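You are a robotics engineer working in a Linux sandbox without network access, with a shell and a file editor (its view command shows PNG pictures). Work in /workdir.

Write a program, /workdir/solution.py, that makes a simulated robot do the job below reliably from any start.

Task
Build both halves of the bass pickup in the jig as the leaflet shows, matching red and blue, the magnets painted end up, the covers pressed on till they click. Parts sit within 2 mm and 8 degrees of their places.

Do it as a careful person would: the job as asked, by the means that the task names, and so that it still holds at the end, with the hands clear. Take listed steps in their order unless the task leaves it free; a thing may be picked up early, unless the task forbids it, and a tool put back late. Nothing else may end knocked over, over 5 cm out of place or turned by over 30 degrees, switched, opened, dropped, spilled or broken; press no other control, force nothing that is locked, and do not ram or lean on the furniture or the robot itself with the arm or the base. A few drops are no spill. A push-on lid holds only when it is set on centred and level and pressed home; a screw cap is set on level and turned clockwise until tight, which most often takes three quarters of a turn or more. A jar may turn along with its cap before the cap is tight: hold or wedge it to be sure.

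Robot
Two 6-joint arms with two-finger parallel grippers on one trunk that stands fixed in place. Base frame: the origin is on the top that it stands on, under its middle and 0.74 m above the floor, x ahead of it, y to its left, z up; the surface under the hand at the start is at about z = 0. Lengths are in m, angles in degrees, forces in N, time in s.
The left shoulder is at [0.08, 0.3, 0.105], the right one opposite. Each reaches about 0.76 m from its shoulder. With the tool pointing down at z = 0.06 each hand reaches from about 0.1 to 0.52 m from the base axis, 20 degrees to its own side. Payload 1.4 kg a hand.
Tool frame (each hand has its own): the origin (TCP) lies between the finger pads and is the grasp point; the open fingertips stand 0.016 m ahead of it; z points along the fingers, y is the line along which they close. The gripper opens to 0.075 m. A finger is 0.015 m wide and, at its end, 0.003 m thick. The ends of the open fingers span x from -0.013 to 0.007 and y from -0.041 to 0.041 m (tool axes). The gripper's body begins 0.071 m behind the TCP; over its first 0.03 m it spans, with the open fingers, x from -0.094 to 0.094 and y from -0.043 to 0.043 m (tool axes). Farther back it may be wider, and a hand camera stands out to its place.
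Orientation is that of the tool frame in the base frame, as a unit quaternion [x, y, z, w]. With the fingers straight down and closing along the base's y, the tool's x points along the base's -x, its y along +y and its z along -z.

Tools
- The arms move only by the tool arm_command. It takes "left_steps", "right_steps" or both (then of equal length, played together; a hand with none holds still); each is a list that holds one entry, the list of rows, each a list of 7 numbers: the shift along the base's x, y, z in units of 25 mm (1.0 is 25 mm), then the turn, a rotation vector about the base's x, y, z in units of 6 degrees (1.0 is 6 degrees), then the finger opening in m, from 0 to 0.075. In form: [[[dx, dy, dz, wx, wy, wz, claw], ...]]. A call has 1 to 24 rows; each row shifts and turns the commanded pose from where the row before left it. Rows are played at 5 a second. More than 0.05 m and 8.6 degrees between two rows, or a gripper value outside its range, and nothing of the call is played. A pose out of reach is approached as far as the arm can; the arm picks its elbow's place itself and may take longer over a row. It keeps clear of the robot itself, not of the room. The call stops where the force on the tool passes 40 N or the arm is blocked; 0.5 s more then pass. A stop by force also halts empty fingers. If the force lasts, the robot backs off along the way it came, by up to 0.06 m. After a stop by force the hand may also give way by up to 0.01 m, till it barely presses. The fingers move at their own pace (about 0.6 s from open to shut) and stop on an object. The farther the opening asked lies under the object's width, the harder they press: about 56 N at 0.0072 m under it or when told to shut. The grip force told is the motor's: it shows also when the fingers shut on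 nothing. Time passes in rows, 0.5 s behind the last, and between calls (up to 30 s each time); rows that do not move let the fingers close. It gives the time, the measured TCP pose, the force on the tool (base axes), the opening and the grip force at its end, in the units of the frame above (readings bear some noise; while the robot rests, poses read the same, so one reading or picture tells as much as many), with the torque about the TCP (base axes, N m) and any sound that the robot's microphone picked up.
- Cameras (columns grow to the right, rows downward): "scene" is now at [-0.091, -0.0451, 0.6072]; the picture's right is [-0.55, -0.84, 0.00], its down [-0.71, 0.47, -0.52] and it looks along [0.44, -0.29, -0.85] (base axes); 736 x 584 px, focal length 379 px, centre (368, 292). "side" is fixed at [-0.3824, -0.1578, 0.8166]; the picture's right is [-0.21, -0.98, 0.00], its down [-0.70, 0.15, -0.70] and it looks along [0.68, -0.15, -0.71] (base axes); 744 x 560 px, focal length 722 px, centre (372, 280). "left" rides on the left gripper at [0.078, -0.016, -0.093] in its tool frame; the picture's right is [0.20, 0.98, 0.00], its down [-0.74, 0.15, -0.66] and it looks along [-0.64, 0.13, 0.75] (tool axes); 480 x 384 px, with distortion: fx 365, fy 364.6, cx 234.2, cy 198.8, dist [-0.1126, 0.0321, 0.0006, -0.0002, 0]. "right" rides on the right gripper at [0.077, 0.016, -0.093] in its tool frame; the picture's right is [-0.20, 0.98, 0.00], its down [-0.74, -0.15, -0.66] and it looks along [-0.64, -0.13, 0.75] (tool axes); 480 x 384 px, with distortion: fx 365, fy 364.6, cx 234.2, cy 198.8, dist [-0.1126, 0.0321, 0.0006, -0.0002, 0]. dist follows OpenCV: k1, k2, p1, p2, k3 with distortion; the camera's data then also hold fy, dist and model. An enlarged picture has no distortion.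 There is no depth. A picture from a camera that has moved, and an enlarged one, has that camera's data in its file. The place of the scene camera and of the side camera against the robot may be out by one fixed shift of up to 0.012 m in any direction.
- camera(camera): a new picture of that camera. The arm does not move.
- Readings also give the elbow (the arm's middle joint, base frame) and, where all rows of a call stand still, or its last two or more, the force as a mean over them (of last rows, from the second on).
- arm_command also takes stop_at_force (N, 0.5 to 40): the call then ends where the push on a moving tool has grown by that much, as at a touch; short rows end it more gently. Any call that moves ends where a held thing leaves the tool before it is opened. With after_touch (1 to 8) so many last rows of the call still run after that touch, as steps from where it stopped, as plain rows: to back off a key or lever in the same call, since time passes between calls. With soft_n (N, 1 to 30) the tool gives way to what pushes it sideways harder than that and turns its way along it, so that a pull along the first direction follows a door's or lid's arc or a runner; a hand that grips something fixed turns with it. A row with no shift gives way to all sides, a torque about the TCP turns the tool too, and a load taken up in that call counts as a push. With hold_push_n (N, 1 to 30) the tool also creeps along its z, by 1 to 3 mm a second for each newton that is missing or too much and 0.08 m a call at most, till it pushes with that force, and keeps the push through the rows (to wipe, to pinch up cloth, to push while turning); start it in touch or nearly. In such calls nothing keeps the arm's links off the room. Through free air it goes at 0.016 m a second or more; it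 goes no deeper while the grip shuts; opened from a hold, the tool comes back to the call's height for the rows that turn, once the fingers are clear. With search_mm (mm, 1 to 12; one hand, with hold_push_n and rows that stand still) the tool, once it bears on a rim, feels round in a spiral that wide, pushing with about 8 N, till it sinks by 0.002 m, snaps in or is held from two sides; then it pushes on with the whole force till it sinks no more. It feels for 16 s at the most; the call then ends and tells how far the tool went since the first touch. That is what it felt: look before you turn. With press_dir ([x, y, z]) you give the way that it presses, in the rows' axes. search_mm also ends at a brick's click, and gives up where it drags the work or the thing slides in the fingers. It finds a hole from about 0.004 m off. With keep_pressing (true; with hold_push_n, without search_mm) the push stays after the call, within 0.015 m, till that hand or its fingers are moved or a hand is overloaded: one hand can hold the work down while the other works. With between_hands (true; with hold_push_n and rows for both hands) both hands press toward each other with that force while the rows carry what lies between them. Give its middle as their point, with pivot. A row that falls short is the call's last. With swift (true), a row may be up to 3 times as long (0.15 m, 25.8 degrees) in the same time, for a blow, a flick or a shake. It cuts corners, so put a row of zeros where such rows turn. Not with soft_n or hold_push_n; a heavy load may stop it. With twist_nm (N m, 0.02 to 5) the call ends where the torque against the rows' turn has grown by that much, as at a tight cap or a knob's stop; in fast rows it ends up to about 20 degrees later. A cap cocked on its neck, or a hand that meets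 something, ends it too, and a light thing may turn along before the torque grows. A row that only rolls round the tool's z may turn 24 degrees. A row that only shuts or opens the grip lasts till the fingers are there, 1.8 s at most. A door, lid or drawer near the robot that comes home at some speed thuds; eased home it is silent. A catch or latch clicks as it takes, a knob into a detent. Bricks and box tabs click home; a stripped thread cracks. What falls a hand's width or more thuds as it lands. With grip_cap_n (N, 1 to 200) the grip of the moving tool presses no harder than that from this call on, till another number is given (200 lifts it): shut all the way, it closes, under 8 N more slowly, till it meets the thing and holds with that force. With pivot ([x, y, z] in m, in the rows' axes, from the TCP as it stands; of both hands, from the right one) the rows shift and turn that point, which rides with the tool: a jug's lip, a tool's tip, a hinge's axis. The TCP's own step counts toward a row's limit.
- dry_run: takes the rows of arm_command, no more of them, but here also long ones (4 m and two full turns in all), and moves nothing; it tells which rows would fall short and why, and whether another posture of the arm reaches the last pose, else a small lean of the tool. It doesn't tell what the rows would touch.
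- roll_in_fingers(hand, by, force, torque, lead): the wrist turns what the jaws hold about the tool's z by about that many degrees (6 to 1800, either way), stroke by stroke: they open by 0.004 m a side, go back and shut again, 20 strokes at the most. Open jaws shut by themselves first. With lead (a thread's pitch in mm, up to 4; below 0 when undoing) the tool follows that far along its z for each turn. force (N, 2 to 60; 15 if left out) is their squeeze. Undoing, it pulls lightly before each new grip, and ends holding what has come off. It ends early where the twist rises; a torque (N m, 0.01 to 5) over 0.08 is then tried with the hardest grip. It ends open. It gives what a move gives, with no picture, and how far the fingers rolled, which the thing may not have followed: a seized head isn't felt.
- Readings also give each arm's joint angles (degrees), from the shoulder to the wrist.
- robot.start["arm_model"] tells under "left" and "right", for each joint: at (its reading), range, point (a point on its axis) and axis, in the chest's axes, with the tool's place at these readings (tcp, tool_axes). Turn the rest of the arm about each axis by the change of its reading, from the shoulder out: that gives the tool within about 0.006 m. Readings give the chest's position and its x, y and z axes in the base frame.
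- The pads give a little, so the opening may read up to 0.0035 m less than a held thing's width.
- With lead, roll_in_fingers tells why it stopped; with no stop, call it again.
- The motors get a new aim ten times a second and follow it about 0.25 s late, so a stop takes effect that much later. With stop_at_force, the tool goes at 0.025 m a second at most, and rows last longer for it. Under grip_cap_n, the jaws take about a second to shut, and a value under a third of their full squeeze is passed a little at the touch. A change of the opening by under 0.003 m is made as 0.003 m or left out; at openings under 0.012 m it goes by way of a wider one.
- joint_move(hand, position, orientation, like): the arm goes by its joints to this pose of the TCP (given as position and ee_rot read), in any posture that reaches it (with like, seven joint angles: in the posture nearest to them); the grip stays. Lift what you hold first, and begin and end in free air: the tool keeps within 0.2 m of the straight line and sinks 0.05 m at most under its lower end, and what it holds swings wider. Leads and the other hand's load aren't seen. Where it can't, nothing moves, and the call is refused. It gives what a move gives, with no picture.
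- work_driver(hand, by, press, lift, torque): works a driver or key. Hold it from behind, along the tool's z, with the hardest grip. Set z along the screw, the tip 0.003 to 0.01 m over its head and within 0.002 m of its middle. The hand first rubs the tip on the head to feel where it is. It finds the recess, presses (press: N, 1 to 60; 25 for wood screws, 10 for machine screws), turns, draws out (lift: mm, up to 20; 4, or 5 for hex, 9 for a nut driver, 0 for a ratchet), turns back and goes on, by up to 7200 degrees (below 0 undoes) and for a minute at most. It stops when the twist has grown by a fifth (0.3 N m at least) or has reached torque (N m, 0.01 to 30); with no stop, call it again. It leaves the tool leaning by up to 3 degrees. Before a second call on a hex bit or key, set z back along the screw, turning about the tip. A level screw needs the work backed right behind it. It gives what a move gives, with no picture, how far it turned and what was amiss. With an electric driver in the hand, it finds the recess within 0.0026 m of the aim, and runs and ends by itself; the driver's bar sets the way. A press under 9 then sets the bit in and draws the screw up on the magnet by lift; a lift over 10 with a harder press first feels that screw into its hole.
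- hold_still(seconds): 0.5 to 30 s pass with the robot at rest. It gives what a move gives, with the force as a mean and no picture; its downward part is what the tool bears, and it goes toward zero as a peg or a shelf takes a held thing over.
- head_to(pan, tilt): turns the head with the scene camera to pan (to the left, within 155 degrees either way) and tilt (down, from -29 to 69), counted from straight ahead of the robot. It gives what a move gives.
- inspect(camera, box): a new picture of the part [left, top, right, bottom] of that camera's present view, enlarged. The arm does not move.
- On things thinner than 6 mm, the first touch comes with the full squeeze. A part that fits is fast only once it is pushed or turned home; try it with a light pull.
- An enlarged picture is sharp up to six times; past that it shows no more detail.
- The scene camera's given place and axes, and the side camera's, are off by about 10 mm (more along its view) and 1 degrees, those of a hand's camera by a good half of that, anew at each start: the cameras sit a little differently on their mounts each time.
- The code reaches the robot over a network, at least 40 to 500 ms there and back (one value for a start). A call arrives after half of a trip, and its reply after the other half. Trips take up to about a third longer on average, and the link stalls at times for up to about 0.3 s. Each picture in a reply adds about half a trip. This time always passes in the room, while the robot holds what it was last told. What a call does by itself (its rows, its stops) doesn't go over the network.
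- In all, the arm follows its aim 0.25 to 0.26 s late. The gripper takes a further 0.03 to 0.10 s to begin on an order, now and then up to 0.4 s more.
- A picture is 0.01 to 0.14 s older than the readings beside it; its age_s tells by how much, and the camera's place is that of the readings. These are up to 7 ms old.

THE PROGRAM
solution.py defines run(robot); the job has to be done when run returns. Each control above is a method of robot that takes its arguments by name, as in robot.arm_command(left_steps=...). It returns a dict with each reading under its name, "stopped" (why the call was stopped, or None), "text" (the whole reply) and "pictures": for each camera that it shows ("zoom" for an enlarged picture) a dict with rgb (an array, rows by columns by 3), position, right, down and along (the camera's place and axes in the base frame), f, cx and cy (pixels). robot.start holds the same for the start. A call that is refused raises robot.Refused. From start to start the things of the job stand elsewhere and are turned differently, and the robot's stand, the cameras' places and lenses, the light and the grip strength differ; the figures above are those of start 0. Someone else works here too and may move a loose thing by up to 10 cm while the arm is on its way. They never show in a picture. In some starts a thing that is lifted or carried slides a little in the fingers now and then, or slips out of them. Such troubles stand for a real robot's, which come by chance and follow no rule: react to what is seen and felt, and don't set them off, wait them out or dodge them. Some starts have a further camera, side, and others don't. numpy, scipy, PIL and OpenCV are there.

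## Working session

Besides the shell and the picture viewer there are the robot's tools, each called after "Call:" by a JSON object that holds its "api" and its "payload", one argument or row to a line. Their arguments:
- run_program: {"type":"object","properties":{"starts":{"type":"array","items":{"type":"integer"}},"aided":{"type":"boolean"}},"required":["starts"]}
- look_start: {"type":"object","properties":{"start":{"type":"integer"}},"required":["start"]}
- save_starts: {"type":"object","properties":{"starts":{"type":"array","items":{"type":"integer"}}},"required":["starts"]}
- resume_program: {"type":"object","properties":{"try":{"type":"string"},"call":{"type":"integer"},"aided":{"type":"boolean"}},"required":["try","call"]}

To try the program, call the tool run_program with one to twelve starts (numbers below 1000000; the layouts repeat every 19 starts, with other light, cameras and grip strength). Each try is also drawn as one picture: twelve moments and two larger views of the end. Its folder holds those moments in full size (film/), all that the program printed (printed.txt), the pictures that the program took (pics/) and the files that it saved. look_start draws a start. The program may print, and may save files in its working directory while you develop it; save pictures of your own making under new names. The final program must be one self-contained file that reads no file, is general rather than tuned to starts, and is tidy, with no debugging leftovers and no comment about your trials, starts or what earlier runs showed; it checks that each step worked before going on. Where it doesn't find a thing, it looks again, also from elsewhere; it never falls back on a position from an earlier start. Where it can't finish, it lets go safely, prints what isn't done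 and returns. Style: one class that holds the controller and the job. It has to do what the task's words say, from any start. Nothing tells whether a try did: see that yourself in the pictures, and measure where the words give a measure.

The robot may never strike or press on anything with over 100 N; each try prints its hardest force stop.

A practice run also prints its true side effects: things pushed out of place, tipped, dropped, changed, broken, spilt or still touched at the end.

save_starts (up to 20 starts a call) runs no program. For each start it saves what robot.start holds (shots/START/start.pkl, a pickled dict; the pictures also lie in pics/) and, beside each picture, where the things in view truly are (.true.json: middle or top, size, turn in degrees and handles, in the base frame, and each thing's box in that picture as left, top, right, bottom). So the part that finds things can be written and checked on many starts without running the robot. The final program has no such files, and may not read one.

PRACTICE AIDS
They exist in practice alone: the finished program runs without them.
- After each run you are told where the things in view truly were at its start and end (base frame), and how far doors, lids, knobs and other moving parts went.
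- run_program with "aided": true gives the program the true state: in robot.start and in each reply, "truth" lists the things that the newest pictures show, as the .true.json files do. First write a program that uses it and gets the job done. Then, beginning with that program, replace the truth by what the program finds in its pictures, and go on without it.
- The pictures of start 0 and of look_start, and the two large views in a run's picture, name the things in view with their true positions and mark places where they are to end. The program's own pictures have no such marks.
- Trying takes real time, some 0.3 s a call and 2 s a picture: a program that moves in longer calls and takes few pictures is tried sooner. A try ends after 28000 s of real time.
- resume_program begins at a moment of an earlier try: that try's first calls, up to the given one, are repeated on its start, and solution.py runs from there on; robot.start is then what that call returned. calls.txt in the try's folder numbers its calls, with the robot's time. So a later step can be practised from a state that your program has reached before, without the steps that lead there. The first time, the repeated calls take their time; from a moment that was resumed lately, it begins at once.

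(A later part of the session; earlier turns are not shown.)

Call:
{"api": "run_program", "payload": {
  "starts": [187,189,928,930,918,920,938,939,940,941,942,943],
  "aided": true
}}

```text
start 187: the program ran to its end; ended at 779 s after 530 calls; force stops 0; side effects: none; picture: runs/027_start187/film.png
truly, at the start (base frame, m): base plate middle [0.316, 0.138, 0.004], turned -165.0 degrees; red coil middle [0.25, -0.301, 0.007], turned -31.0 degrees; red magnet middle [0.173, 0.021, 0.009], turned -121.0 degrees; red magnet middle [0.154, -0.042, 0.015], turned -49.0 degrees; red magnet middle [0.258, -0.05, 0.009], turned 27.0 degrees; red magnet middle [0.364, -0.08, 0.009], turned 93.0 degrees; base plate middle [0.735, -0.313, 0.004], turned -12.0 degrees; blue coil middle [0.517, -0.258, 0.007], turned 54.0 degrees; blue magnet middle [0.301, -0.215, 0.009], turned -149.0 degrees; blue magnet middle [0.568, -0.213, 0.009], turned -178.0 degrees; blue magnet middle [0.662, -0.219, 0.009], turned 58.0 degrees; pickup cover middle [0.426, -0.034, 0.006], turned 5.0 degrees; pickup cover middle [0.338, -0.367, 0.006], turned -97.0 degrees; magnet holder middle [0.476, -0.396, 0.006], turned -37.0 degrees; magnet holder middle [0.165, -0.055, 0.006], turned -49.0 degrees; pickup leaflet middle [0.601, 0.018, 0.133], turned -46.0 degrees
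truly, at the end (base frame, m): base plate middle [0.392, -0.199, 0.022], turned 135.0 degrees; red coil middle [0.323, -0.131, 0.028], turned -45.0 degrees; red magnet middle [0.335, -0.144, 0.03], turned -171.0 degrees; red magnet middle [0.327, -0.136, 0.03], turned -91.0 degrees; red magnet middle [0.318, -0.127, 0.03], turned 156.0 degrees; red magnet middle [0.31, -0.119, 0.03], turned 49.0 degrees; base plate middle [0.323, -0.131, 0.022], turned -45.0 degrees; blue coil middle [0.392, -0.198, 0.028], turned -45.0 degrees; blue magnet middle [0.379, -0.186, 0.03], turned 171.0 degrees; blue magnet middle [0.387, -0.194, 0.03], turned 143.0 degrees; blue magnet middle [0.395, -0.202, 0.03], turned 90.0 degrees; blue magnet middle [0.404, -0.211, 0.03], turned 15.0 degrees; pickup cover middle [0.323, -0.131, 0.032], turned -45.0 degrees; pickup cover middle [0.392, -0.199, 0.032], turned 135.0 degrees; magnet holder middle [0.476, -0.397, 0.006], turned -37.0 degrees; magnet holder middle [0.165, -0.055, 0.006], turned -49.0 degrees

start 189: the program ran to its end; ended at 872 s after 593 calls; force stops 0; side effects: none; picture: runs/027_start189/film.png
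truly, at the start (base frame, m): base plate middle [0.194, -0.205, 0.004], turned 112.0 degrees; red coil middle [0.346, -0.264, 0.007], turned 152.0 degrees; red magnet middle [0.103, 0.007, 0.009], turned -139.0 degrees; red magnet middle [0.194, 0.013, 0.015], turned -33.0 degrees; red magnet middle [0.222, -0.006, 0.015], turned -33.0 degrees; red magnet middle [0.272, -0.072, 0.009], turned -106.0 degrees; base plate middle [0.523, -0.166, 0.004], turned 31.0 degrees; blue coil middle [0.616, -0.261, 0.007], turned -57.0 degrees; blue magnet middle [0.446, -0.226, 0.009], turned -162.0 degrees; blue magnet middle [0.446, -0.404, 0.015], turned -23.0 degrees; blue magnet middle [0.72, -0.285, 0.009], turned -98.0 degrees; blue magnet middle [0.601, -0.306, 0.009], turned -24.0 degrees; pickup cover middle [0.455, -0.104, 0.006], turned 113.0 degrees; pickup cover middle [0.357, -0.013, 0.006], turned -16.0 degrees; magnet holder middle [0.462, -0.411, 0.006], turned -23.0 degrees; magnet holder middle [0.208, 0.004, 0.006], turned -33.0 degrees
truly, at the end (base frame, m): base plate middle [0.323, -0.131, 0.022], turned -45.0 degrees; red coil middle [0.323, -0.131, 0.028], turned 135.0 degrees; red magnet middle [0.335, -0.143, 0.03], turned -180.0 degrees; red magnet middle [0.327, -0.136, 0.03], turned -88.0 degrees; red magnet middle [0.319, -0.128, 0.03], turned -90.0 degrees; red magnet middle [0.31, -0.119, 0.03], turned -150.0 degrees; base plate middle [0.391, -0.199, 0.022], turned -45.0 degrees; blue coil middle [0.391, -0.199, 0.028], turned -45.0 degrees; blue magnet middle [0.386, -0.195, 0.03], turned -31.0 degrees; blue magnet middle [0.378, -0.187, 0.03], turned -60.0 degrees; blue magnet middle [0.403, -0.211, 0.03], turned -144.0 degrees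; blue magnet middle [0.394, -0.203, 0.03], turned -59.0 degrees; pickup cover middle [0.391, -0.199, 0.032], turned 135.0 degrees; pickup cover middle [0.323, -0.131, 0.032], turned -45.0 degrees; magnet holder middle [0.461, -0.41, 0.006], turned -23.0 degrees

start 928: the program ran to its end; ended at 69 s after 42 calls; force stops 0; side effects: pu base red is still touched; picture: runs/027_start928/film.png
truly, at the start (base frame, m): base plate middle [0.316, 0.138, 0.004], turned -165.0 degrees; red coil middle [0.25, -0.301, 0.007], turned -31.0 degrees; red magnet middle [0.173, 0.021, 0.009], turned -121.0 degrees; red magnet middle [0.154, -0.042, 0.015], turned -49.0 degrees; red magnet middle [0.258, -0.05, 0.009], turned 27.0 degrees; red magnet middle [0.364, -0.08, 0.009], turned 93.0 degrees; base plate middle [0.735, -0.313, 0.004], turned -12.0 degrees; blue coil middle [0.517, -0.258, 0.007], turned 54.0 degrees; blue magnet middle [0.301, -0.215, 0.009], turned -149.0 degrees; blue magnet middle [0.568, -0.213, 0.009], turned -178.0 degrees; blue magnet middle [0.489, -0.406, 0.015], turned -37.0 degrees; blue magnet middle [0.662, -0.219, 0.009], turned 58.0 degrees; pickup cover middle [0.426, -0.034, 0.006], turned 5.0 degrees; pickup cover middle [0.338, -0.367, 0.006], turned -97.0 degrees; magnet holder middle [0.476, -0.396, 0.006], turned -37.0 degrees; magnet holder middle [0.165, -0.055, 0.006], turned -49.0 degrees
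truly, at the end (base frame, m): base plate middle [0.308, 0.138, 0.058], turned -165.0 degrees; red coil middle [0.25, -0.301, 0.007], turned -31.0 degrees; red magnet middle [0.173, 0.021, 0.009], turned -121.0 degrees; red magnet middle [0.154, -0.042, 0.015], turned -49.0 degrees; red magnet middle [0.258, -0.05, 0.009], turned 27.0 degrees; red magnet middle [0.364, -0.08, 0.009], turned 93.0 degrees; base plate middle [0.735, -0.313, 0.004], turned -12.0 degrees; blue coil middle [0.517, -0.258, 0.007], turned 54.0 degrees; blue magnet middle [0.301, -0.215, 0.009], turned -149.0 degrees; blue magnet middle [0.568, -0.213, 0.009], turned -178.0 degrees; blue magnet middle [0.489, -0.406, 0.015], turned -37.0 degrees; blue magnet middle [0.662, -0.219, 0.009], turned 58.0 degrees; pickup cover middle [0.426, -0.034, 0.006], turned 5.0 degrees; pickup cover middle [0.338, -0.367, 0.006], turned -97.0 degrees; magnet holder middle [0.165, -0.055, 0.006], turned -49.0 degrees; pickup leaflet middle [0.601, 0.018, 0.133], turned -46.0 degrees

start 930: the program ran to its end; ended at 54 s after 38 calls; force stops 0; side effects: pu base red is still touched; picture: runs/027_start930/film.png
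truly, at the start (base frame, m): base plate middle [0.194, -0.205, 0.004], turned 112.0 degrees; red coil middle [0.346, -0.264, 0.007], turned 152.0 degrees; red magnet middle [0.103, 0.007, 0.009], turned -139.0 degrees; red magnet middle [0.194, 0.013, 0.015], turned -33.0 degrees; red magnet middle [0.222, -0.006, 0.015], turned -33.0 degrees; red magnet middle [0.272, -0.072, 0.009], turned -106.0 degrees; base plate middle [0.523, -0.166, 0.004], turned 31.0 degrees; blue coil middle [0.616, -0.261, 0.007], turned -57.0 degrees; blue magnet middle [0.446, -0.226, 0.009], turned -162.0 degrees; blue magnet middle [0.446, -0.404, 0.015], turned -23.0 degrees; blue magnet middle [0.72, -0.285, 0.009], turned -98.0 degrees; blue magnet middle [0.601, -0.306, 0.009], turned -24.0 degrees; pickup cover middle [0.455, -0.104, 0.006], turned 113.0 degrees; pickup cover middle [0.357, -0.013, 0.006], turned -16.0 degrees; magnet holder middle [0.462, -0.411, 0.006], turned -23.0 degrees; magnet holder middle [0.208, 0.004, 0.006], turned -33.0 degrees
truly, at the end (base frame, m): base plate middle [0.193, -0.205, 0.054], turned 112.0 degrees; red coil middle [0.346, -0.264, 0.007], turned 152.0 degrees; red magnet middle [0.103, 0.007, 0.009], turned -139.0 degrees; red magnet middle [0.194, 0.013, 0.015], turned -33.0 degrees; red magnet middle [0.222, -0.006, 0.015], turned -33.0 degrees; red magnet middle [0.272, -0.072, 0.009], turned -106.0 degrees; base plate middle [0.523, -0.166, 0.004], turned 31.0 degrees; blue coil middle [0.616, -0.261, 0.007], turned -57.0 degrees; blue magnet middle [0.446, -0.404, 0.015], turned -23.0 degrees; blue magnet middle [0.72, -0.285, 0.009], turned -98.0 degrees; blue magnet middle [0.601, -0.306, 0.009], turned -24.0 degrees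; pickup cover middle [0.455, -0.104, 0.006], turned 113.0 degrees; pickup cover middle [0.357, -0.013, 0.006], turned -16.0 degrees; magnet holder middle [0.208, 0.004, 0.006], turned -33.0 degrees; magnet holder middle [0.462, -0.411, 0.006], turned -23.0 degrees; pickup leaflet middle [0.556, 0.046, 0.133], turned -47.0 degrees

start 918: the simulator could not run this start; take another

start 920: the simulator could not run this start; take another

start 938: the program ran to its end; ended at 54 s after 48 calls; force stops 0; side effects: pu base blue is still touched; picture: runs/027_start938/film.png
truly, at the start (base frame, m): base plate middle [0.235, 0.176, 0.004], turned -132.0 degrees; red coil middle [0.379, -0.005, 0.007], turned 15.0 degrees; red magnet middle [0.094, 0.094, 0.009], turned -2.0 degrees; red magnet middle [0.146, -0.028, 0.015], turned -32.0 degrees; red magnet middle [0.175, -0.046, 0.015], turned -32.0 degrees; red magnet middle [0.417, -0.061, 0.009], turned -169.0 degrees; base plate middle [0.478, -0.095, 0.004], turned -19.0 degrees; blue coil middle [0.248, -0.26, 0.007], turned -140.0 degrees; blue magnet middle [0.384, -0.273, 0.009], turned 31.0 degrees; blue magnet middle [0.434, -0.354, 0.015], turned -57.0 degrees; blue magnet middle [0.627, -0.335, 0.009], turned 15.0 degrees; blue magnet middle [0.61, -0.402, 0.009], turned -133.0 degrees; pickup cover middle [0.22, -0.189, 0.006], turned -122.0 degrees; pickup cover middle [0.562, -0.19, 0.006], turned 169.0 degrees; magnet holder middle [0.443, -0.368, 0.006], turned -57.0 degrees; pickup leaflet middle [0.559, 0.079, 0.133], turned -49.0 degrees
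truly, at the end (base frame, m): base plate middle [0.235, 0.176, 0.004], turned -132.0 degrees; red coil middle [0.379, -0.005, 0.007], turned 15.0 degrees; red magnet middle [0.094, 0.094, 0.009], turned -2.0 degrees; red magnet middle [0.146, -0.028, 0.015], turned -32.0 degrees; red magnet middle [0.175, -0.046, 0.015], turned -32.0 degrees; red magnet middle [0.417, -0.061, 0.009], turned -169.0 degrees; base plate middle [0.475, -0.094, 0.054], turned -19.0 degrees; blue coil middle [0.248, -0.26, 0.007], turned -140.0 degrees; blue magnet middle [0.384, -0.273, 0.009], turned 31.0 degrees; blue magnet middle [0.434, -0.354, 0.015], turned -57.0 degrees; blue magnet middle [0.627, -0.335, 0.009], turned 15.0 degrees; blue magnet middle [0.61, -0.402, 0.009], turned -133.0 degrees; pickup cover middle [0.22, -0.189, 0.006], turned -122.0 degrees; pickup cover middle [0.562, -0.19, 0.006], turned 169.0 degrees; pickup leaflet middle [0.559, 0.079, 0.133], turned -49.0 degrees; magnet holder middle [0.443, -0.368, 0.006], turned -57.0 degrees

start 939: the simulator could not run this start; take another

start 940: the program ran to its end; ended at 55 s after 37 calls; force stops 0; side effects: pu base red is still touched; picture: runs/027_start940/film.png
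truly, at the start (base frame, m): base plate middle [0.343, 0.091, 0.004], turned 150.0 degrees; red coil middle [0.474, 0.229, 0.007], turned 39.0 degrees; red magnet middle [0.499, 0.319, 0.009], turned -69.0 degrees; red magnet middle [0.566, 0.345, 0.009], turned 80.0 degrees; red magnet middle [0.429, 0.373, 0.015], turned -136.0 degrees; red magnet middle [0.257, 0.387, 0.009], turned -151.0 degrees; base plate middle [0.236, 0.059, 0.004], turned -127.0 degrees; blue coil middle [0.437, 0.138, 0.007], turned -160.0 degrees; blue magnet middle [0.23, 0.239, 0.009], turned -154.0 degrees; blue magnet middle [0.239, 0.053, 0.012], turned 98.0 degrees; blue magnet middle [0.108, 0.188, 0.015], turned -119.0 degrees; blue magnet middle [0.05, 0.085, 0.009], turned 170.0 degrees; pickup cover middle [0.293, 0.486, 0.006], turned -147.0 degrees; pickup cover middle [0.263, -0.013, 0.006], turned -175.0 degrees; magnet holder middle [0.441, 0.385, 0.006], turned -136.0 degrees; pickup leaflet middle [0.554, 0.029, 0.133], turned -132.0 degrees
truly, at the end (base frame, m): base plate middle [0.343, 0.091, 0.049], turned 151.0 degrees; red coil middle [0.474, 0.229, 0.007], turned 39.0 degrees; red magnet middle [0.499, 0.319, 0.009], turned -69.0 degrees; red magnet middle [0.566, 0.345, 0.009], turned 80.0 degrees; red magnet middle [0.429, 0.373, 0.015], turned -136.0 degrees; red magnet middle [0.257, 0.387, 0.009], turned -151.0 degrees; base plate middle [0.236, 0.059, 0.004], turned -127.0 degrees; blue coil middle [0.437, 0.138, 0.007], turned -160.0 degrees; blue magnet middle [0.23, 0.239, 0.009], turned -154.0 degrees; blue magnet middle [0.239, 0.053, 0.012], turned 98.0 degrees; blue magnet middle [0.108, 0.188, 0.015], turned -119.0 degrees; blue magnet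 middle [0.05, 0.085, 0.009], turned 170.0 degrees; pickup cover middle [0.293, 0.486, 0.006], turned -147.0 degrees; pickup cover middle [0.263, -0.013, 0.006], turned -175.0 degrees; pickup leaflet middle [0.554, 0.029, 0.133], turned -132.0 degrees; magnet holder middle [0.116, 0.203, 0.006], turned -119.0 degrees

start 941: the program ran to its end; ended at 52 s after 42 calls; force stops 0; side effects: pu base red is still touched; picture: runs/027_start941/film.png
truly, at the start (base frame, m): base plate middle [0.409, -0.072, 0.004], turned 33.0 degrees; red coil middle [0.348, -0.016, 0.007], turned -122.0 degrees; red magnet middle [0.075, -0.079, 0.009], turned 3.0 degrees; red magnet middle [0.317, 0.083, 0.009], turned -72.0 degrees; red magnet middle [0.212, -0.035, 0.015], turned -13.0 degrees; red magnet middle [0.425, -0.004, 0.009], turned 105.0 degrees; base plate middle [0.518, -0.311, 0.004], turned -54.0 degrees; blue coil middle [0.497, -0.179, 0.007], turned 20.0 degrees; blue magnet middle [0.417, -0.284, 0.009], turned 49.0 degrees; blue magnet middle [0.517, -0.3, 0.012], turned 9.0 degrees; blue magnet middle [0.525, -0.221, 0.009], turned -66.0 degrees; pickup cover middle [0.229, -0.165, 0.006], turned 71.0 degrees; pickup cover middle [0.465, -0.13, 0.006], turned 44.0 degrees; magnet holder middle [0.479, -0.349, 0.006], turned -45.0 degrees; pickup leaflet middle [0.58, 0.015, 0.133], turned -45.0 degrees; magnet holder middle [0.195, -0.031, 0.006], turned -13.0 degrees
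truly, at the end (base frame, m): base plate middle [0.41, -0.071, 0.054], turned 33.0 degrees; red coil middle [0.348, -0.016, 0.007], turned -122.0 degrees; red magnet middle [0.075, -0.079, 0.009], turned 3.0 degrees; red magnet middle [0.317, 0.083, 0.009], turned -72.0 degrees; red magnet middle [0.212, -0.035, 0.015], turned -13.0 degrees; red magnet middle [0.425, -0.004, 0.009], turned 105.0 degrees; base plate middle [0.518, -0.311, 0.004], turned -54.0 degrees; blue coil middle [0.497, -0.179, 0.007], turned 20.0 degrees; blue magnet middle [0.417, -0.284, 0.009], turned 49.0 degrees; blue magnet middle [0.517, -0.3, 0.012], turned 9.0 degrees; blue magnet middle [0.525, -0.221, 0.009], turned -66.0 degrees; pickup cover middle [0.229, -0.165, 0.006], turned 71.0 degrees; pickup cover middle [0.465, -0.13, 0.006], turned 44.0 degrees; pickup leaflet middle [0.58, 0.015, 0.133], turned -45.0 degrees; magnet holder middle [0.195, -0.031, 0.006], turned -13.0 degrees; magnet holder middle [0.479, -0.349, 0.006], turned -45.0 degrees

start 942: the program ran to its end; ended at 62 s after 43 calls; force stops 0; side effects: pu base blue is still touched; picture: runs/027_start942/film.png
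truly, at the start (base frame, m): base plate middle [0.189, 0.101, 0.004], turned -71.0 degrees; red coil middle [0.161, -0.294, 0.007], turned -119.0 degrees; red magnet middle [0.234, 0.026, 0.009], turned -69.0 degrees; red magnet middle [0.206, 0.018, 0.009], turned -145.0 degrees; red magnet middle [0.228, -0.038, 0.009], turned 117.0 degrees; red magnet middle [0.425, -0.012, 0.009], turned -143.0 degrees; base plate middle [0.456, -0.138, 0.004], turned -46.0 degrees; blue coil middle [0.469, -0.045, 0.007], turned -54.0 degrees; blue magnet middle [0.497, -0.088, 0.009], turned 128.0 degrees; blue magnet middle [0.475, -0.277, 0.009], turned 27.0 degrees; blue magnet middle [0.533, -0.332, 0.009], turned -79.0 degrees; blue magnet middle [0.61, -0.343, 0.009], turned 103.0 degrees; pickup cover middle [0.288, -0.01, 0.006], turned -42.0 degrees; pickup cover middle [0.385, -0.059, 0.006], turned 93.0 degrees; magnet holder middle [0.479, -0.349, 0.006], turned -45.0 degrees; magnet holder middle [0.175, -0.045, 0.006], turned -45.0 degrees
truly, at the end (base frame, m): base plate middle [0.189, 0.101, 0.004], turned -71.0 degrees; red coil middle [0.161, -0.294, 0.007], turned -119.0 degrees; red magnet middle [0.234, 0.026, 0.009], turned -69.0 degrees; red magnet middle [0.206, 0.018, 0.009], turned -145.0 degrees; red magnet middle [0.228, -0.038, 0.009], turned 117.0 degrees; red magnet middle [0.425, -0.012, 0.009], turned -143.0 degrees; base plate middle [0.457, -0.138, 0.055], turned -46.0 degrees; blue coil middle [0.469, -0.045, 0.007], turned -54.0 degrees; blue magnet middle [0.497, -0.088, 0.009], turned 128.0 degrees; blue magnet middle [0.475, -0.277, 0.009], turned 27.0 degrees; blue magnet middle [0.533, -0.332, 0.009], turned -79.0 degrees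; blue magnet middle [0.61, -0.343, 0.009], turned 103.0 degrees; pickup cover middle [0.288, -0.01, 0.006], turned -42.0 degrees; pickup cover middle [0.385, -0.059, 0.006], turned 93.0 degrees; pickup leaflet middle [0.595, 0.044, 0.133], turned -45.0 degrees; magnet holder middle [0.479, -0.349, 0.006], turned -45.0 degrees

start 943: the program ran to its end; ended at 67 s after 42 calls; force stops 0; side effects: pu base red is still touched; picture: runs/027_start943/film.png
truly, at the start (base frame, m): base plate middle [0.532, 0.334, 0.004], turned 148.0 degrees; red coil middle [0.55, 0.195, 0.007], turned -25.0 degrees; red magnet middle [0.491, 0.45, 0.009], turned 128.0 degrees; red magnet middle [0.338, 0.39, 0.015], turned -133.0 degrees; red magnet middle [0.417, 0.275, 0.009], turned 45.0 degrees; red magnet middle [0.477, 0.185, 0.009], turned 147.0 degrees; base plate middle [0.063, 0.125, 0.004], turned -98.0 degrees; blue coil middle [0.039, -0.132, 0.007], turned 106.0 degrees; blue magnet middle [0.342, 0.058, 0.009], turned 131.0 degrees; blue magnet middle [0.201, 0.012, 0.015], turned -170.0 degrees; blue magnet middle [0.085, -0.022, 0.009], turned 150.0 degrees; blue magnet middle [0.096, 0.041, 0.009], turned -81.0 degrees; pickup cover middle [0.394, 0.014, 0.006], turned 134.0 degrees; pickup cover middle [0.295, -0.038, 0.006], turned 128.0 degrees; magnet holder middle [0.326, 0.378, 0.006], turned -133.0 degrees; magnet holder middle [0.185, 0.009, 0.006], turned -170.0 degrees
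truly, at the end (base frame, m): base plate middle [0.528, 0.336, 0.056], turned 148.0 degrees; red coil middle [0.55, 0.195, 0.007], turned -25.0 degrees; red magnet middle [0.491, 0.45, 0.009], turned 128.0 degrees; red magnet middle [0.338, 0.39, 0.015], turned -133.0 degrees; red magnet middle [0.417, 0.275, 0.009], turned 45.0 degrees; red magnet middle [0.477, 0.185, 0.009], turned 147.0 degrees; base plate middle [0.063, 0.125, 0.004], turned -98.0 degrees; blue coil middle [0.039, -0.132, 0.007], turned 106.0 degrees; blue magnet middle [0.342, 0.058, 0.009], turned 131.0 degrees; blue magnet middle [0.201, 0.012, 0.015], turned -170.0 degrees; blue magnet middle [0.085, -0.022, 0.009], turned 150.0 degrees; blue magnet middle [0.096, 0.041, 0.009], turned -81.0 degrees; pickup cover middle [0.394, 0.014, 0.006], turned 134.0 degrees; pickup cover middle [0.295, -0.038, 0.006], turned 128.0 degrees; magnet holder middle [0.326, 0.378, 0.006], turned -133.0 degrees; pickup leaflet middle [0.564, -0.047, 0.133], turned -136.0 degrees
```

```bash
cd /workdir && ls runs | tail -15 && tail -30 runs/027_start940/printed.txt && cat dev/hooks.py && wc -l src/*.py
```

```text
023_start187
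023_start188
023_start189
024_start187
025_start187
026_start187
027_start187
027_start189
027_start928
027_start930
027_start938
027_start940
027_start941
027_start942
027_start943
  File "solution.py", line 1774, in run
    self.build()
    ~~~~~~~~~~^^
  File "solution.py", line 1758, in build
    plates = {half: self.install("plate", None, half, None, pose(*NESTS[half], JIG_TOP)) for half in NESTS}
                    ~~~~~~~~~~~~^^^^^^^^^^^^^^^^^^^^^^^^^^^^^^^^^^^^^^^^^^^^^^^^^^^^^^^^
  File "solution.py", line 1892, in install
    s.log('INSTALL',kind,half);return super().install(kind,colour,half,*a)
                                      ~~~~~~~~~~~~~~~^^^^^^^^^^^^^^^^^^^^^
  File "solution.py", line 1752, in install
    self.built.append(self.persist(self.fill, seat))
                      ~~~~~~~~~~~~^^^^^^^^^^^^^^^^^
  File "solution.py", line 1702, in persist
    return step(*arguments)
  File "solution.py", line 1733, in fill
    self.insert(seat)
    ~~~~~~~~~~~^^^^^^
  File "solution.py", line 1863, in insert
    s.seat=seat;return super().insert(seat)
                       ~~~~~~~~~~~~~~^^^^^^
  File "solution.py", line 1583, in insert
    if goal is None or not self.travel(arm, goal @ inv(arm.hold), max(depth + 22, CARRY_HEIGHT - goal[2, 3])):
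                           ~~~~~~~~~~~^^^^^^^^^^^^^^^^^^^^^^^^^^^^^^^^^^^^^^^^^^^^^^^^^^^^^^^^^^^^^^^^^^^^^^^
  File "solution.py", line 1895, in travel
    if START>=DROPS and START<1000 and arm.load is not None and k not in s.dropped and (k in(4+START%4,8+START//4%4) or k==[0,1,2,3,12,13][START%6]):
                                                                ^^^^^^^^^^^^^^^^^^
TypeError: argument of type 'NoneType' is not iterable

37/55 END built 0 real 103 cpu 14
                                                                                                                                                                                                                                                                                                                                                                                                                                                                                                                                                                                                                                                                                                                                                                                                                                                                                                                                                                                                                                                                                                                                                                                                                                                                                                                                                                                                                                                                                                                                                                                                                                                                                                                                                                                                                                                                                                                                                                                                    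                                                                                                                                                                                                                                                                                                                                                                                                                                                                                                                                                                                                                                                                                                                                                                                                                                                                                                                                                                                                                                                                                                                    


import pickle, time, traceback, sys
np.set_printoptions(precision=1,suppress=True,linewidth=200)
U=np.array([1,1,1,1/DEG,1/DEG,1/DEG])
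_fit_edges,_fit_around=fit_edges,fit_around
VERB=False;T0=time.time();LIMIT=4200
DEV=SimpleNamespace(depth=0,shares=[],me=None)
def _rec(view,model,f,blockers,guess):
    DEV.shares.append(f.share)
    if hasattr(view,'shot'):
        eye=view.pose[:3,3];P=apply(f.pose,model(apply(inv(f.pose),eye))[:,:3])
        view.shot['fits'].append(dict(pose=f.pose,guess=guess,share=f.share,px=project(view,apply(inv(view.pose),P[~hidden(P,blockers,eye)])).astype(np.float32)))
def fit_edges(view,model,guess,spread,reaches,blockers=(),anchor=None):
    f=_fit_edges(view,model,guess,spread,reaches,blockers,anchor)
    if not DEV.depth: _rec(view,model,f,blockers,guess)
    return f
def fit_around(view,model,guess,spread,reaches,blockers=(),*a,**k):
    DEV.depth+=1;f=_fit_around(view,model,guess,spread,reaches,blockers,*a,**k);DEV.depth-=1
    if not DEV.depth: _rec(view,model,f,blockers,guess)
    return f
_fit_thing=fit_thing
def fit_thing(view,thing,spread,doubt,blockers,*a,**k):
    DEV.depth+=1;f=_fit_thing(view,thing,spread,doubt,blockers,*a,**k);DEV.depth-=1
    _rec(view,edges_of(thing),f,blockers,thing.pose);DEV.thing=f.share,coordinates(inv(thing.pose)@f.pose)*U;return f
class Spy:
    def __init__(s,r): s.r=r;s.start=r.start;s.Refused=r.Refused;s.n=0;s.t=0;s.truth=None
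    def __getattr__(s,name):
        def call(**k):
            if time.time()-T0>LIMIT: raise RuntimeError('dev time limit')
            s.n+=1;r=getattr(s.r,name)(**k);s.t=r.get('t',s.t)
            if r.get('pictures') and 'truth' in r: s.truth=r['truth']['things'] if isinstance(r['truth'],dict) else r['truth']
            if name in('arm_command','joint_move','hold_still'):
                for l in r['text'].split('\n'):
                    if not l.startswith(('t:','left_','right_','chest','head pan','left joints allow','right joints allow')): DEV.me.log('TEXT',l[:300])
            if name=='dry_run' and 'fall short' in r['text']: DEV.me.log('DRY',r['text'][:160].replace('\n','|').replace(' would fall short',''))
            return r
        return call
class Dev(PickupBuilder):
    shift=0
    def __init__(s,robot):
        DEV.me=s;s.shots=[];s.moves=[];s.states={};super().__init__(Spy(robot))
    def log(s,*a): print('%d/%.0f'%(s.robot.n,s.robot.t),*a)
    def tr(s,kind,p):
        L=[t for t in s.robot.truth or [] if t['name'].endswith(kind.split()[-1])]
        if not L: return ''
        t=min(L,key=lambda t:norm(np.array(t['centre'])*1000-p-s.shift));return 'true %s %s %s'%([round(x*1000) for x in (*t['centre'][:2],t['foot_top_z'][0],t['centre'][2]-t['size'][2]/2)],t['yaw'],t['tilt'])
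    def look(s,arm,point=None,span=None):
        v=super().look(arm,point,span);tags=[f.name for f in traceback.extract_stack()[-6:-1] if f.name not in('look_at',)]
        v.shot=dict(n=s.robot.n,t=s.robot.t,tag=' '.join(dict.fromkeys(tags[-3:])),cam=v.pose,tool=s.tool(arm),gap=arm.gap,fits=[],truth=s.robot.truth,fingers=s.fingers(arm),load=arm.load and (arm.load.kind,arm.load.colour));s.shots.append(v.shot);return v
    def search(s,w=None):
        s.log('SEARCH');super().search(w)
    def note(s,*a):
        k=len(s.loose);super().note(*a)
        if s.loose[k:]: s.log(' found',' '.join('%s%s(%.0f,%.0f,%.0f|%.1f)'%((t.colour or '_')[0],t.kind[:3],*t.pose[:3,3],t.trust) for t in s.loose[k:]))
    def sight_jig(s,arm):
        super().sight_jig(arm);s.log(' cal',arm.name,len(arm.sightings),'%.2f'%arm.mount_share,arm.offset/DEG,arm.shift,arm.mount[:3,3])
    def hover(s,thing,seat):
        p=super().hover(thing,seat);G=inv(p.hold)@DOWN;s.log(' hover',thing.kind,thing.pose[:3,3],p.arm.name,'direct' if p.direct else 'RELAY','tilt %.0f'%(lean(thing.pose@G)/DEG),'open',p.opening,'cost %.0f'%p.cost,'q',(p.arm.angles/DEG).round());return p
    def relocate(s,arm,thing,doubt):
        T=thing.pose
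        try:
            super().relocate(arm,thing,doubt)
            if thing.kind=='coil' and s.robot.truth: s.shift=min((np.array(t['centre'])*1000-thing.pose[:3,3] for t in s.robot.truth),key=norm)*[1,1,0]
        finally: s.log('  reloc',*['%.2f'%f['share'] for f in s.shots[-1]['fits'][::max(1,len(s.shots[-1]['fits'])-1)]],coordinates(inv(T)@thing.pose)*U,thing.kind[:3],'z %.1f'%thing.pose[2,3],s.tr(thing.kind,T[:3,3]))
    def measure_hold(s,arm,view=None,*a,**k):
        H=arm.hold
        try: return super().measure_hold(arm,view,*a,**k)
        finally:
            s.hs=DEV.shares[-1]
            if view is None: s.log('  hold %.2f'%s.hs,np.r_[arm.hold[:3,3]-H[:3,3],coordinates(arm.hold@inv(H))[3:]/DEG],'gap %.1f'%arm.gap)
    def measure_jig(s,arm,view,jig,new,thorough=False):
        J=super().measure_jig(arm,view,jig,new,thorough)
        if arm.load is not None:
            g=turned_like(new.kind,seat_pose(s.seat,J),new.pose);s.log('   m %.2f %.2f'%(s.hs,DEV.shares[-1]),coordinates(inv(g)@new.pose)*U,'F',arm.force,s.tr(new.kind,new.pose[:3,3]+[0,0,8]))
        return J
    def insert(s,seat):
        s.seat=seat;return super().insert(seat)
    def seated_part(s,seat,*a):
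        p=None
        try: p=super().seated_part(seat,*a);return p
        finally: s.log('  CHECK',*(['%.2f'%f['share'] for f in s.shots[-1]['fits']]),'' if seat.kind=='magnet' else DEV.thing[1],p and coordinates(inv(seat_pose(seat,np.eye(4)))@p.pose)*U,s.tr(seat.kind,seat_pose(seat,s.jig)[:3,3]))
    def put_down(s,arm,seat):
        super().put_down(arm,seat);s.log(' put down',s.loose[-1].pose[:3,3])
    def play(s,arm,c,**k):
        if s.drop:
            rows=s.rows(arm,c);i=min(int(s.drop*(len(rows)-3)),21);s.drop=None;rows=rows[:i+3]
            for r,_ in rows[i:]: r[6]=(arm.gap+9)/1000
            r=s.robot.arm_command(**{arm.name+'_steps':[[r for r,_ in rows]]});arm.command=rows[-1][1];s.take_reading(r)
            L,arm.load=arm.load,None;s.set_fingers(arm,0);arm.load=L;raise Setback('TEST drop row %d at %s'%(i,(inv(s.jig)@s.tool(arm))[:3,3]))
        r=super().play(arm,c,**k);s.moves and s.moves[-1]['plays'].append((c,arm.motors))
        if sys._getframe(1).f_code.co_name=='press': s.log('   press F',arm.force,s.tool(arm)[:3,3],'lean %.1f'%(lean(s.tool(arm)@DOWN)/DEG),'lead',(arm.command-arm.motors)/DEG)
        return r
    def nudge(s,arm,*a,**k):
        q=arm.angles;s.want=None;r=super().nudge(arm,*a,**k)
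        if r and VERB: s.log('      n',*('%s'%(x[FINE_JOINTS]/DEG).round(2).tolist() for x in(s.want-q,arm.angles-q,arm.lag[1],arm.lag[-1])))
        return r
    def move(s,arm,path,*a,**k):
        s.want=path and path[-1];m=dict(n=s.robot.n,by=[f.name for f in traceback.extract_stack()[-7:-1]],arm=arm.name,q0=arm.angles,c0=arm.command,path=path,lag={k:v.copy() for k,v in arm.lag.items()},offset=arm.offset,plays=[]);s.moves.append(m)
        try: return super().move(arm,path,*a,**k)
        finally:
            m['q1']=arm.angles
            if path:
                m['err']=e=s.tool(arm)[:3,3]-tool_pose(arm,path[-1])[:3,3]
                if norm(e)>7: s.log('    off',e,m['by'][-1])
    def install(s,kind,colour,half,*a):
        s.log('INSTALL',kind,half);return super().install(kind,colour,half,*a)
    def travel(s,arm,tool,height=0.,*a):
        k=len(s.built)
        if START>=DROPS and START<1000 and arm.load is not None and k not in s.dropped and (k in(4+START%4,8+START//4%4) or k==[0,1,2,3,12,13][START%6]):
            s.dropped.add(k);s.drop=RNG.uniform(.8 if 3<k<12 else .4,1)
        return super().travel(arm,tool,height,*a)
    drop=None
    dropped=set()
    def work(s): return s.run()
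    def touch_down(s,arm,*a):
        z=s.tool(arm)[2,3];n=s.robot.n;super().touch_down(arm,*a);s.log('  touch %d steps %.1f'%(s.robot.n-n,s.tool(arm)[2,3]-z),'F',arm.force,'lean %.0f'%(lean(s.tool(arm)@DOWN)/DEG),'load %.1f'%(lean(s.tool(arm)@arm.hold)/DEG) if arm.load else '')
import os
RNG=np.random.default_rng();DROPS=900;START=int("0"+"".join(filter(str.isdigit,os.getcwd().split("start")[-1])))
def run(robot):
    e=Dev(robot);t=time.time()
    try: getattr(e,'work',e.build)()
    except Exception: print(traceback.format_exc())
    e.log('END built',len(e.built),'real %.0f cpu %.0f'%(time.time()-t,time.process_time()))
    pickle.dump(e.moves,open('moves.pkl','wb'));pickle.dump(e.shots,open('shots.pkl','wb'));print(' '*3000)
  102 src/a_geometry.py
  160 src/b_edges.py
  155 src/c_models.py
  205 src/d_arm.py
  257 src/e_spot.py
   74 src/f_grasp.py
  156 src/m_motion.py
  232 src/n_look.py
  142 src/o_plan.py
  302 src/p_job.py
    4 src/z_run.py
 1789 total
```

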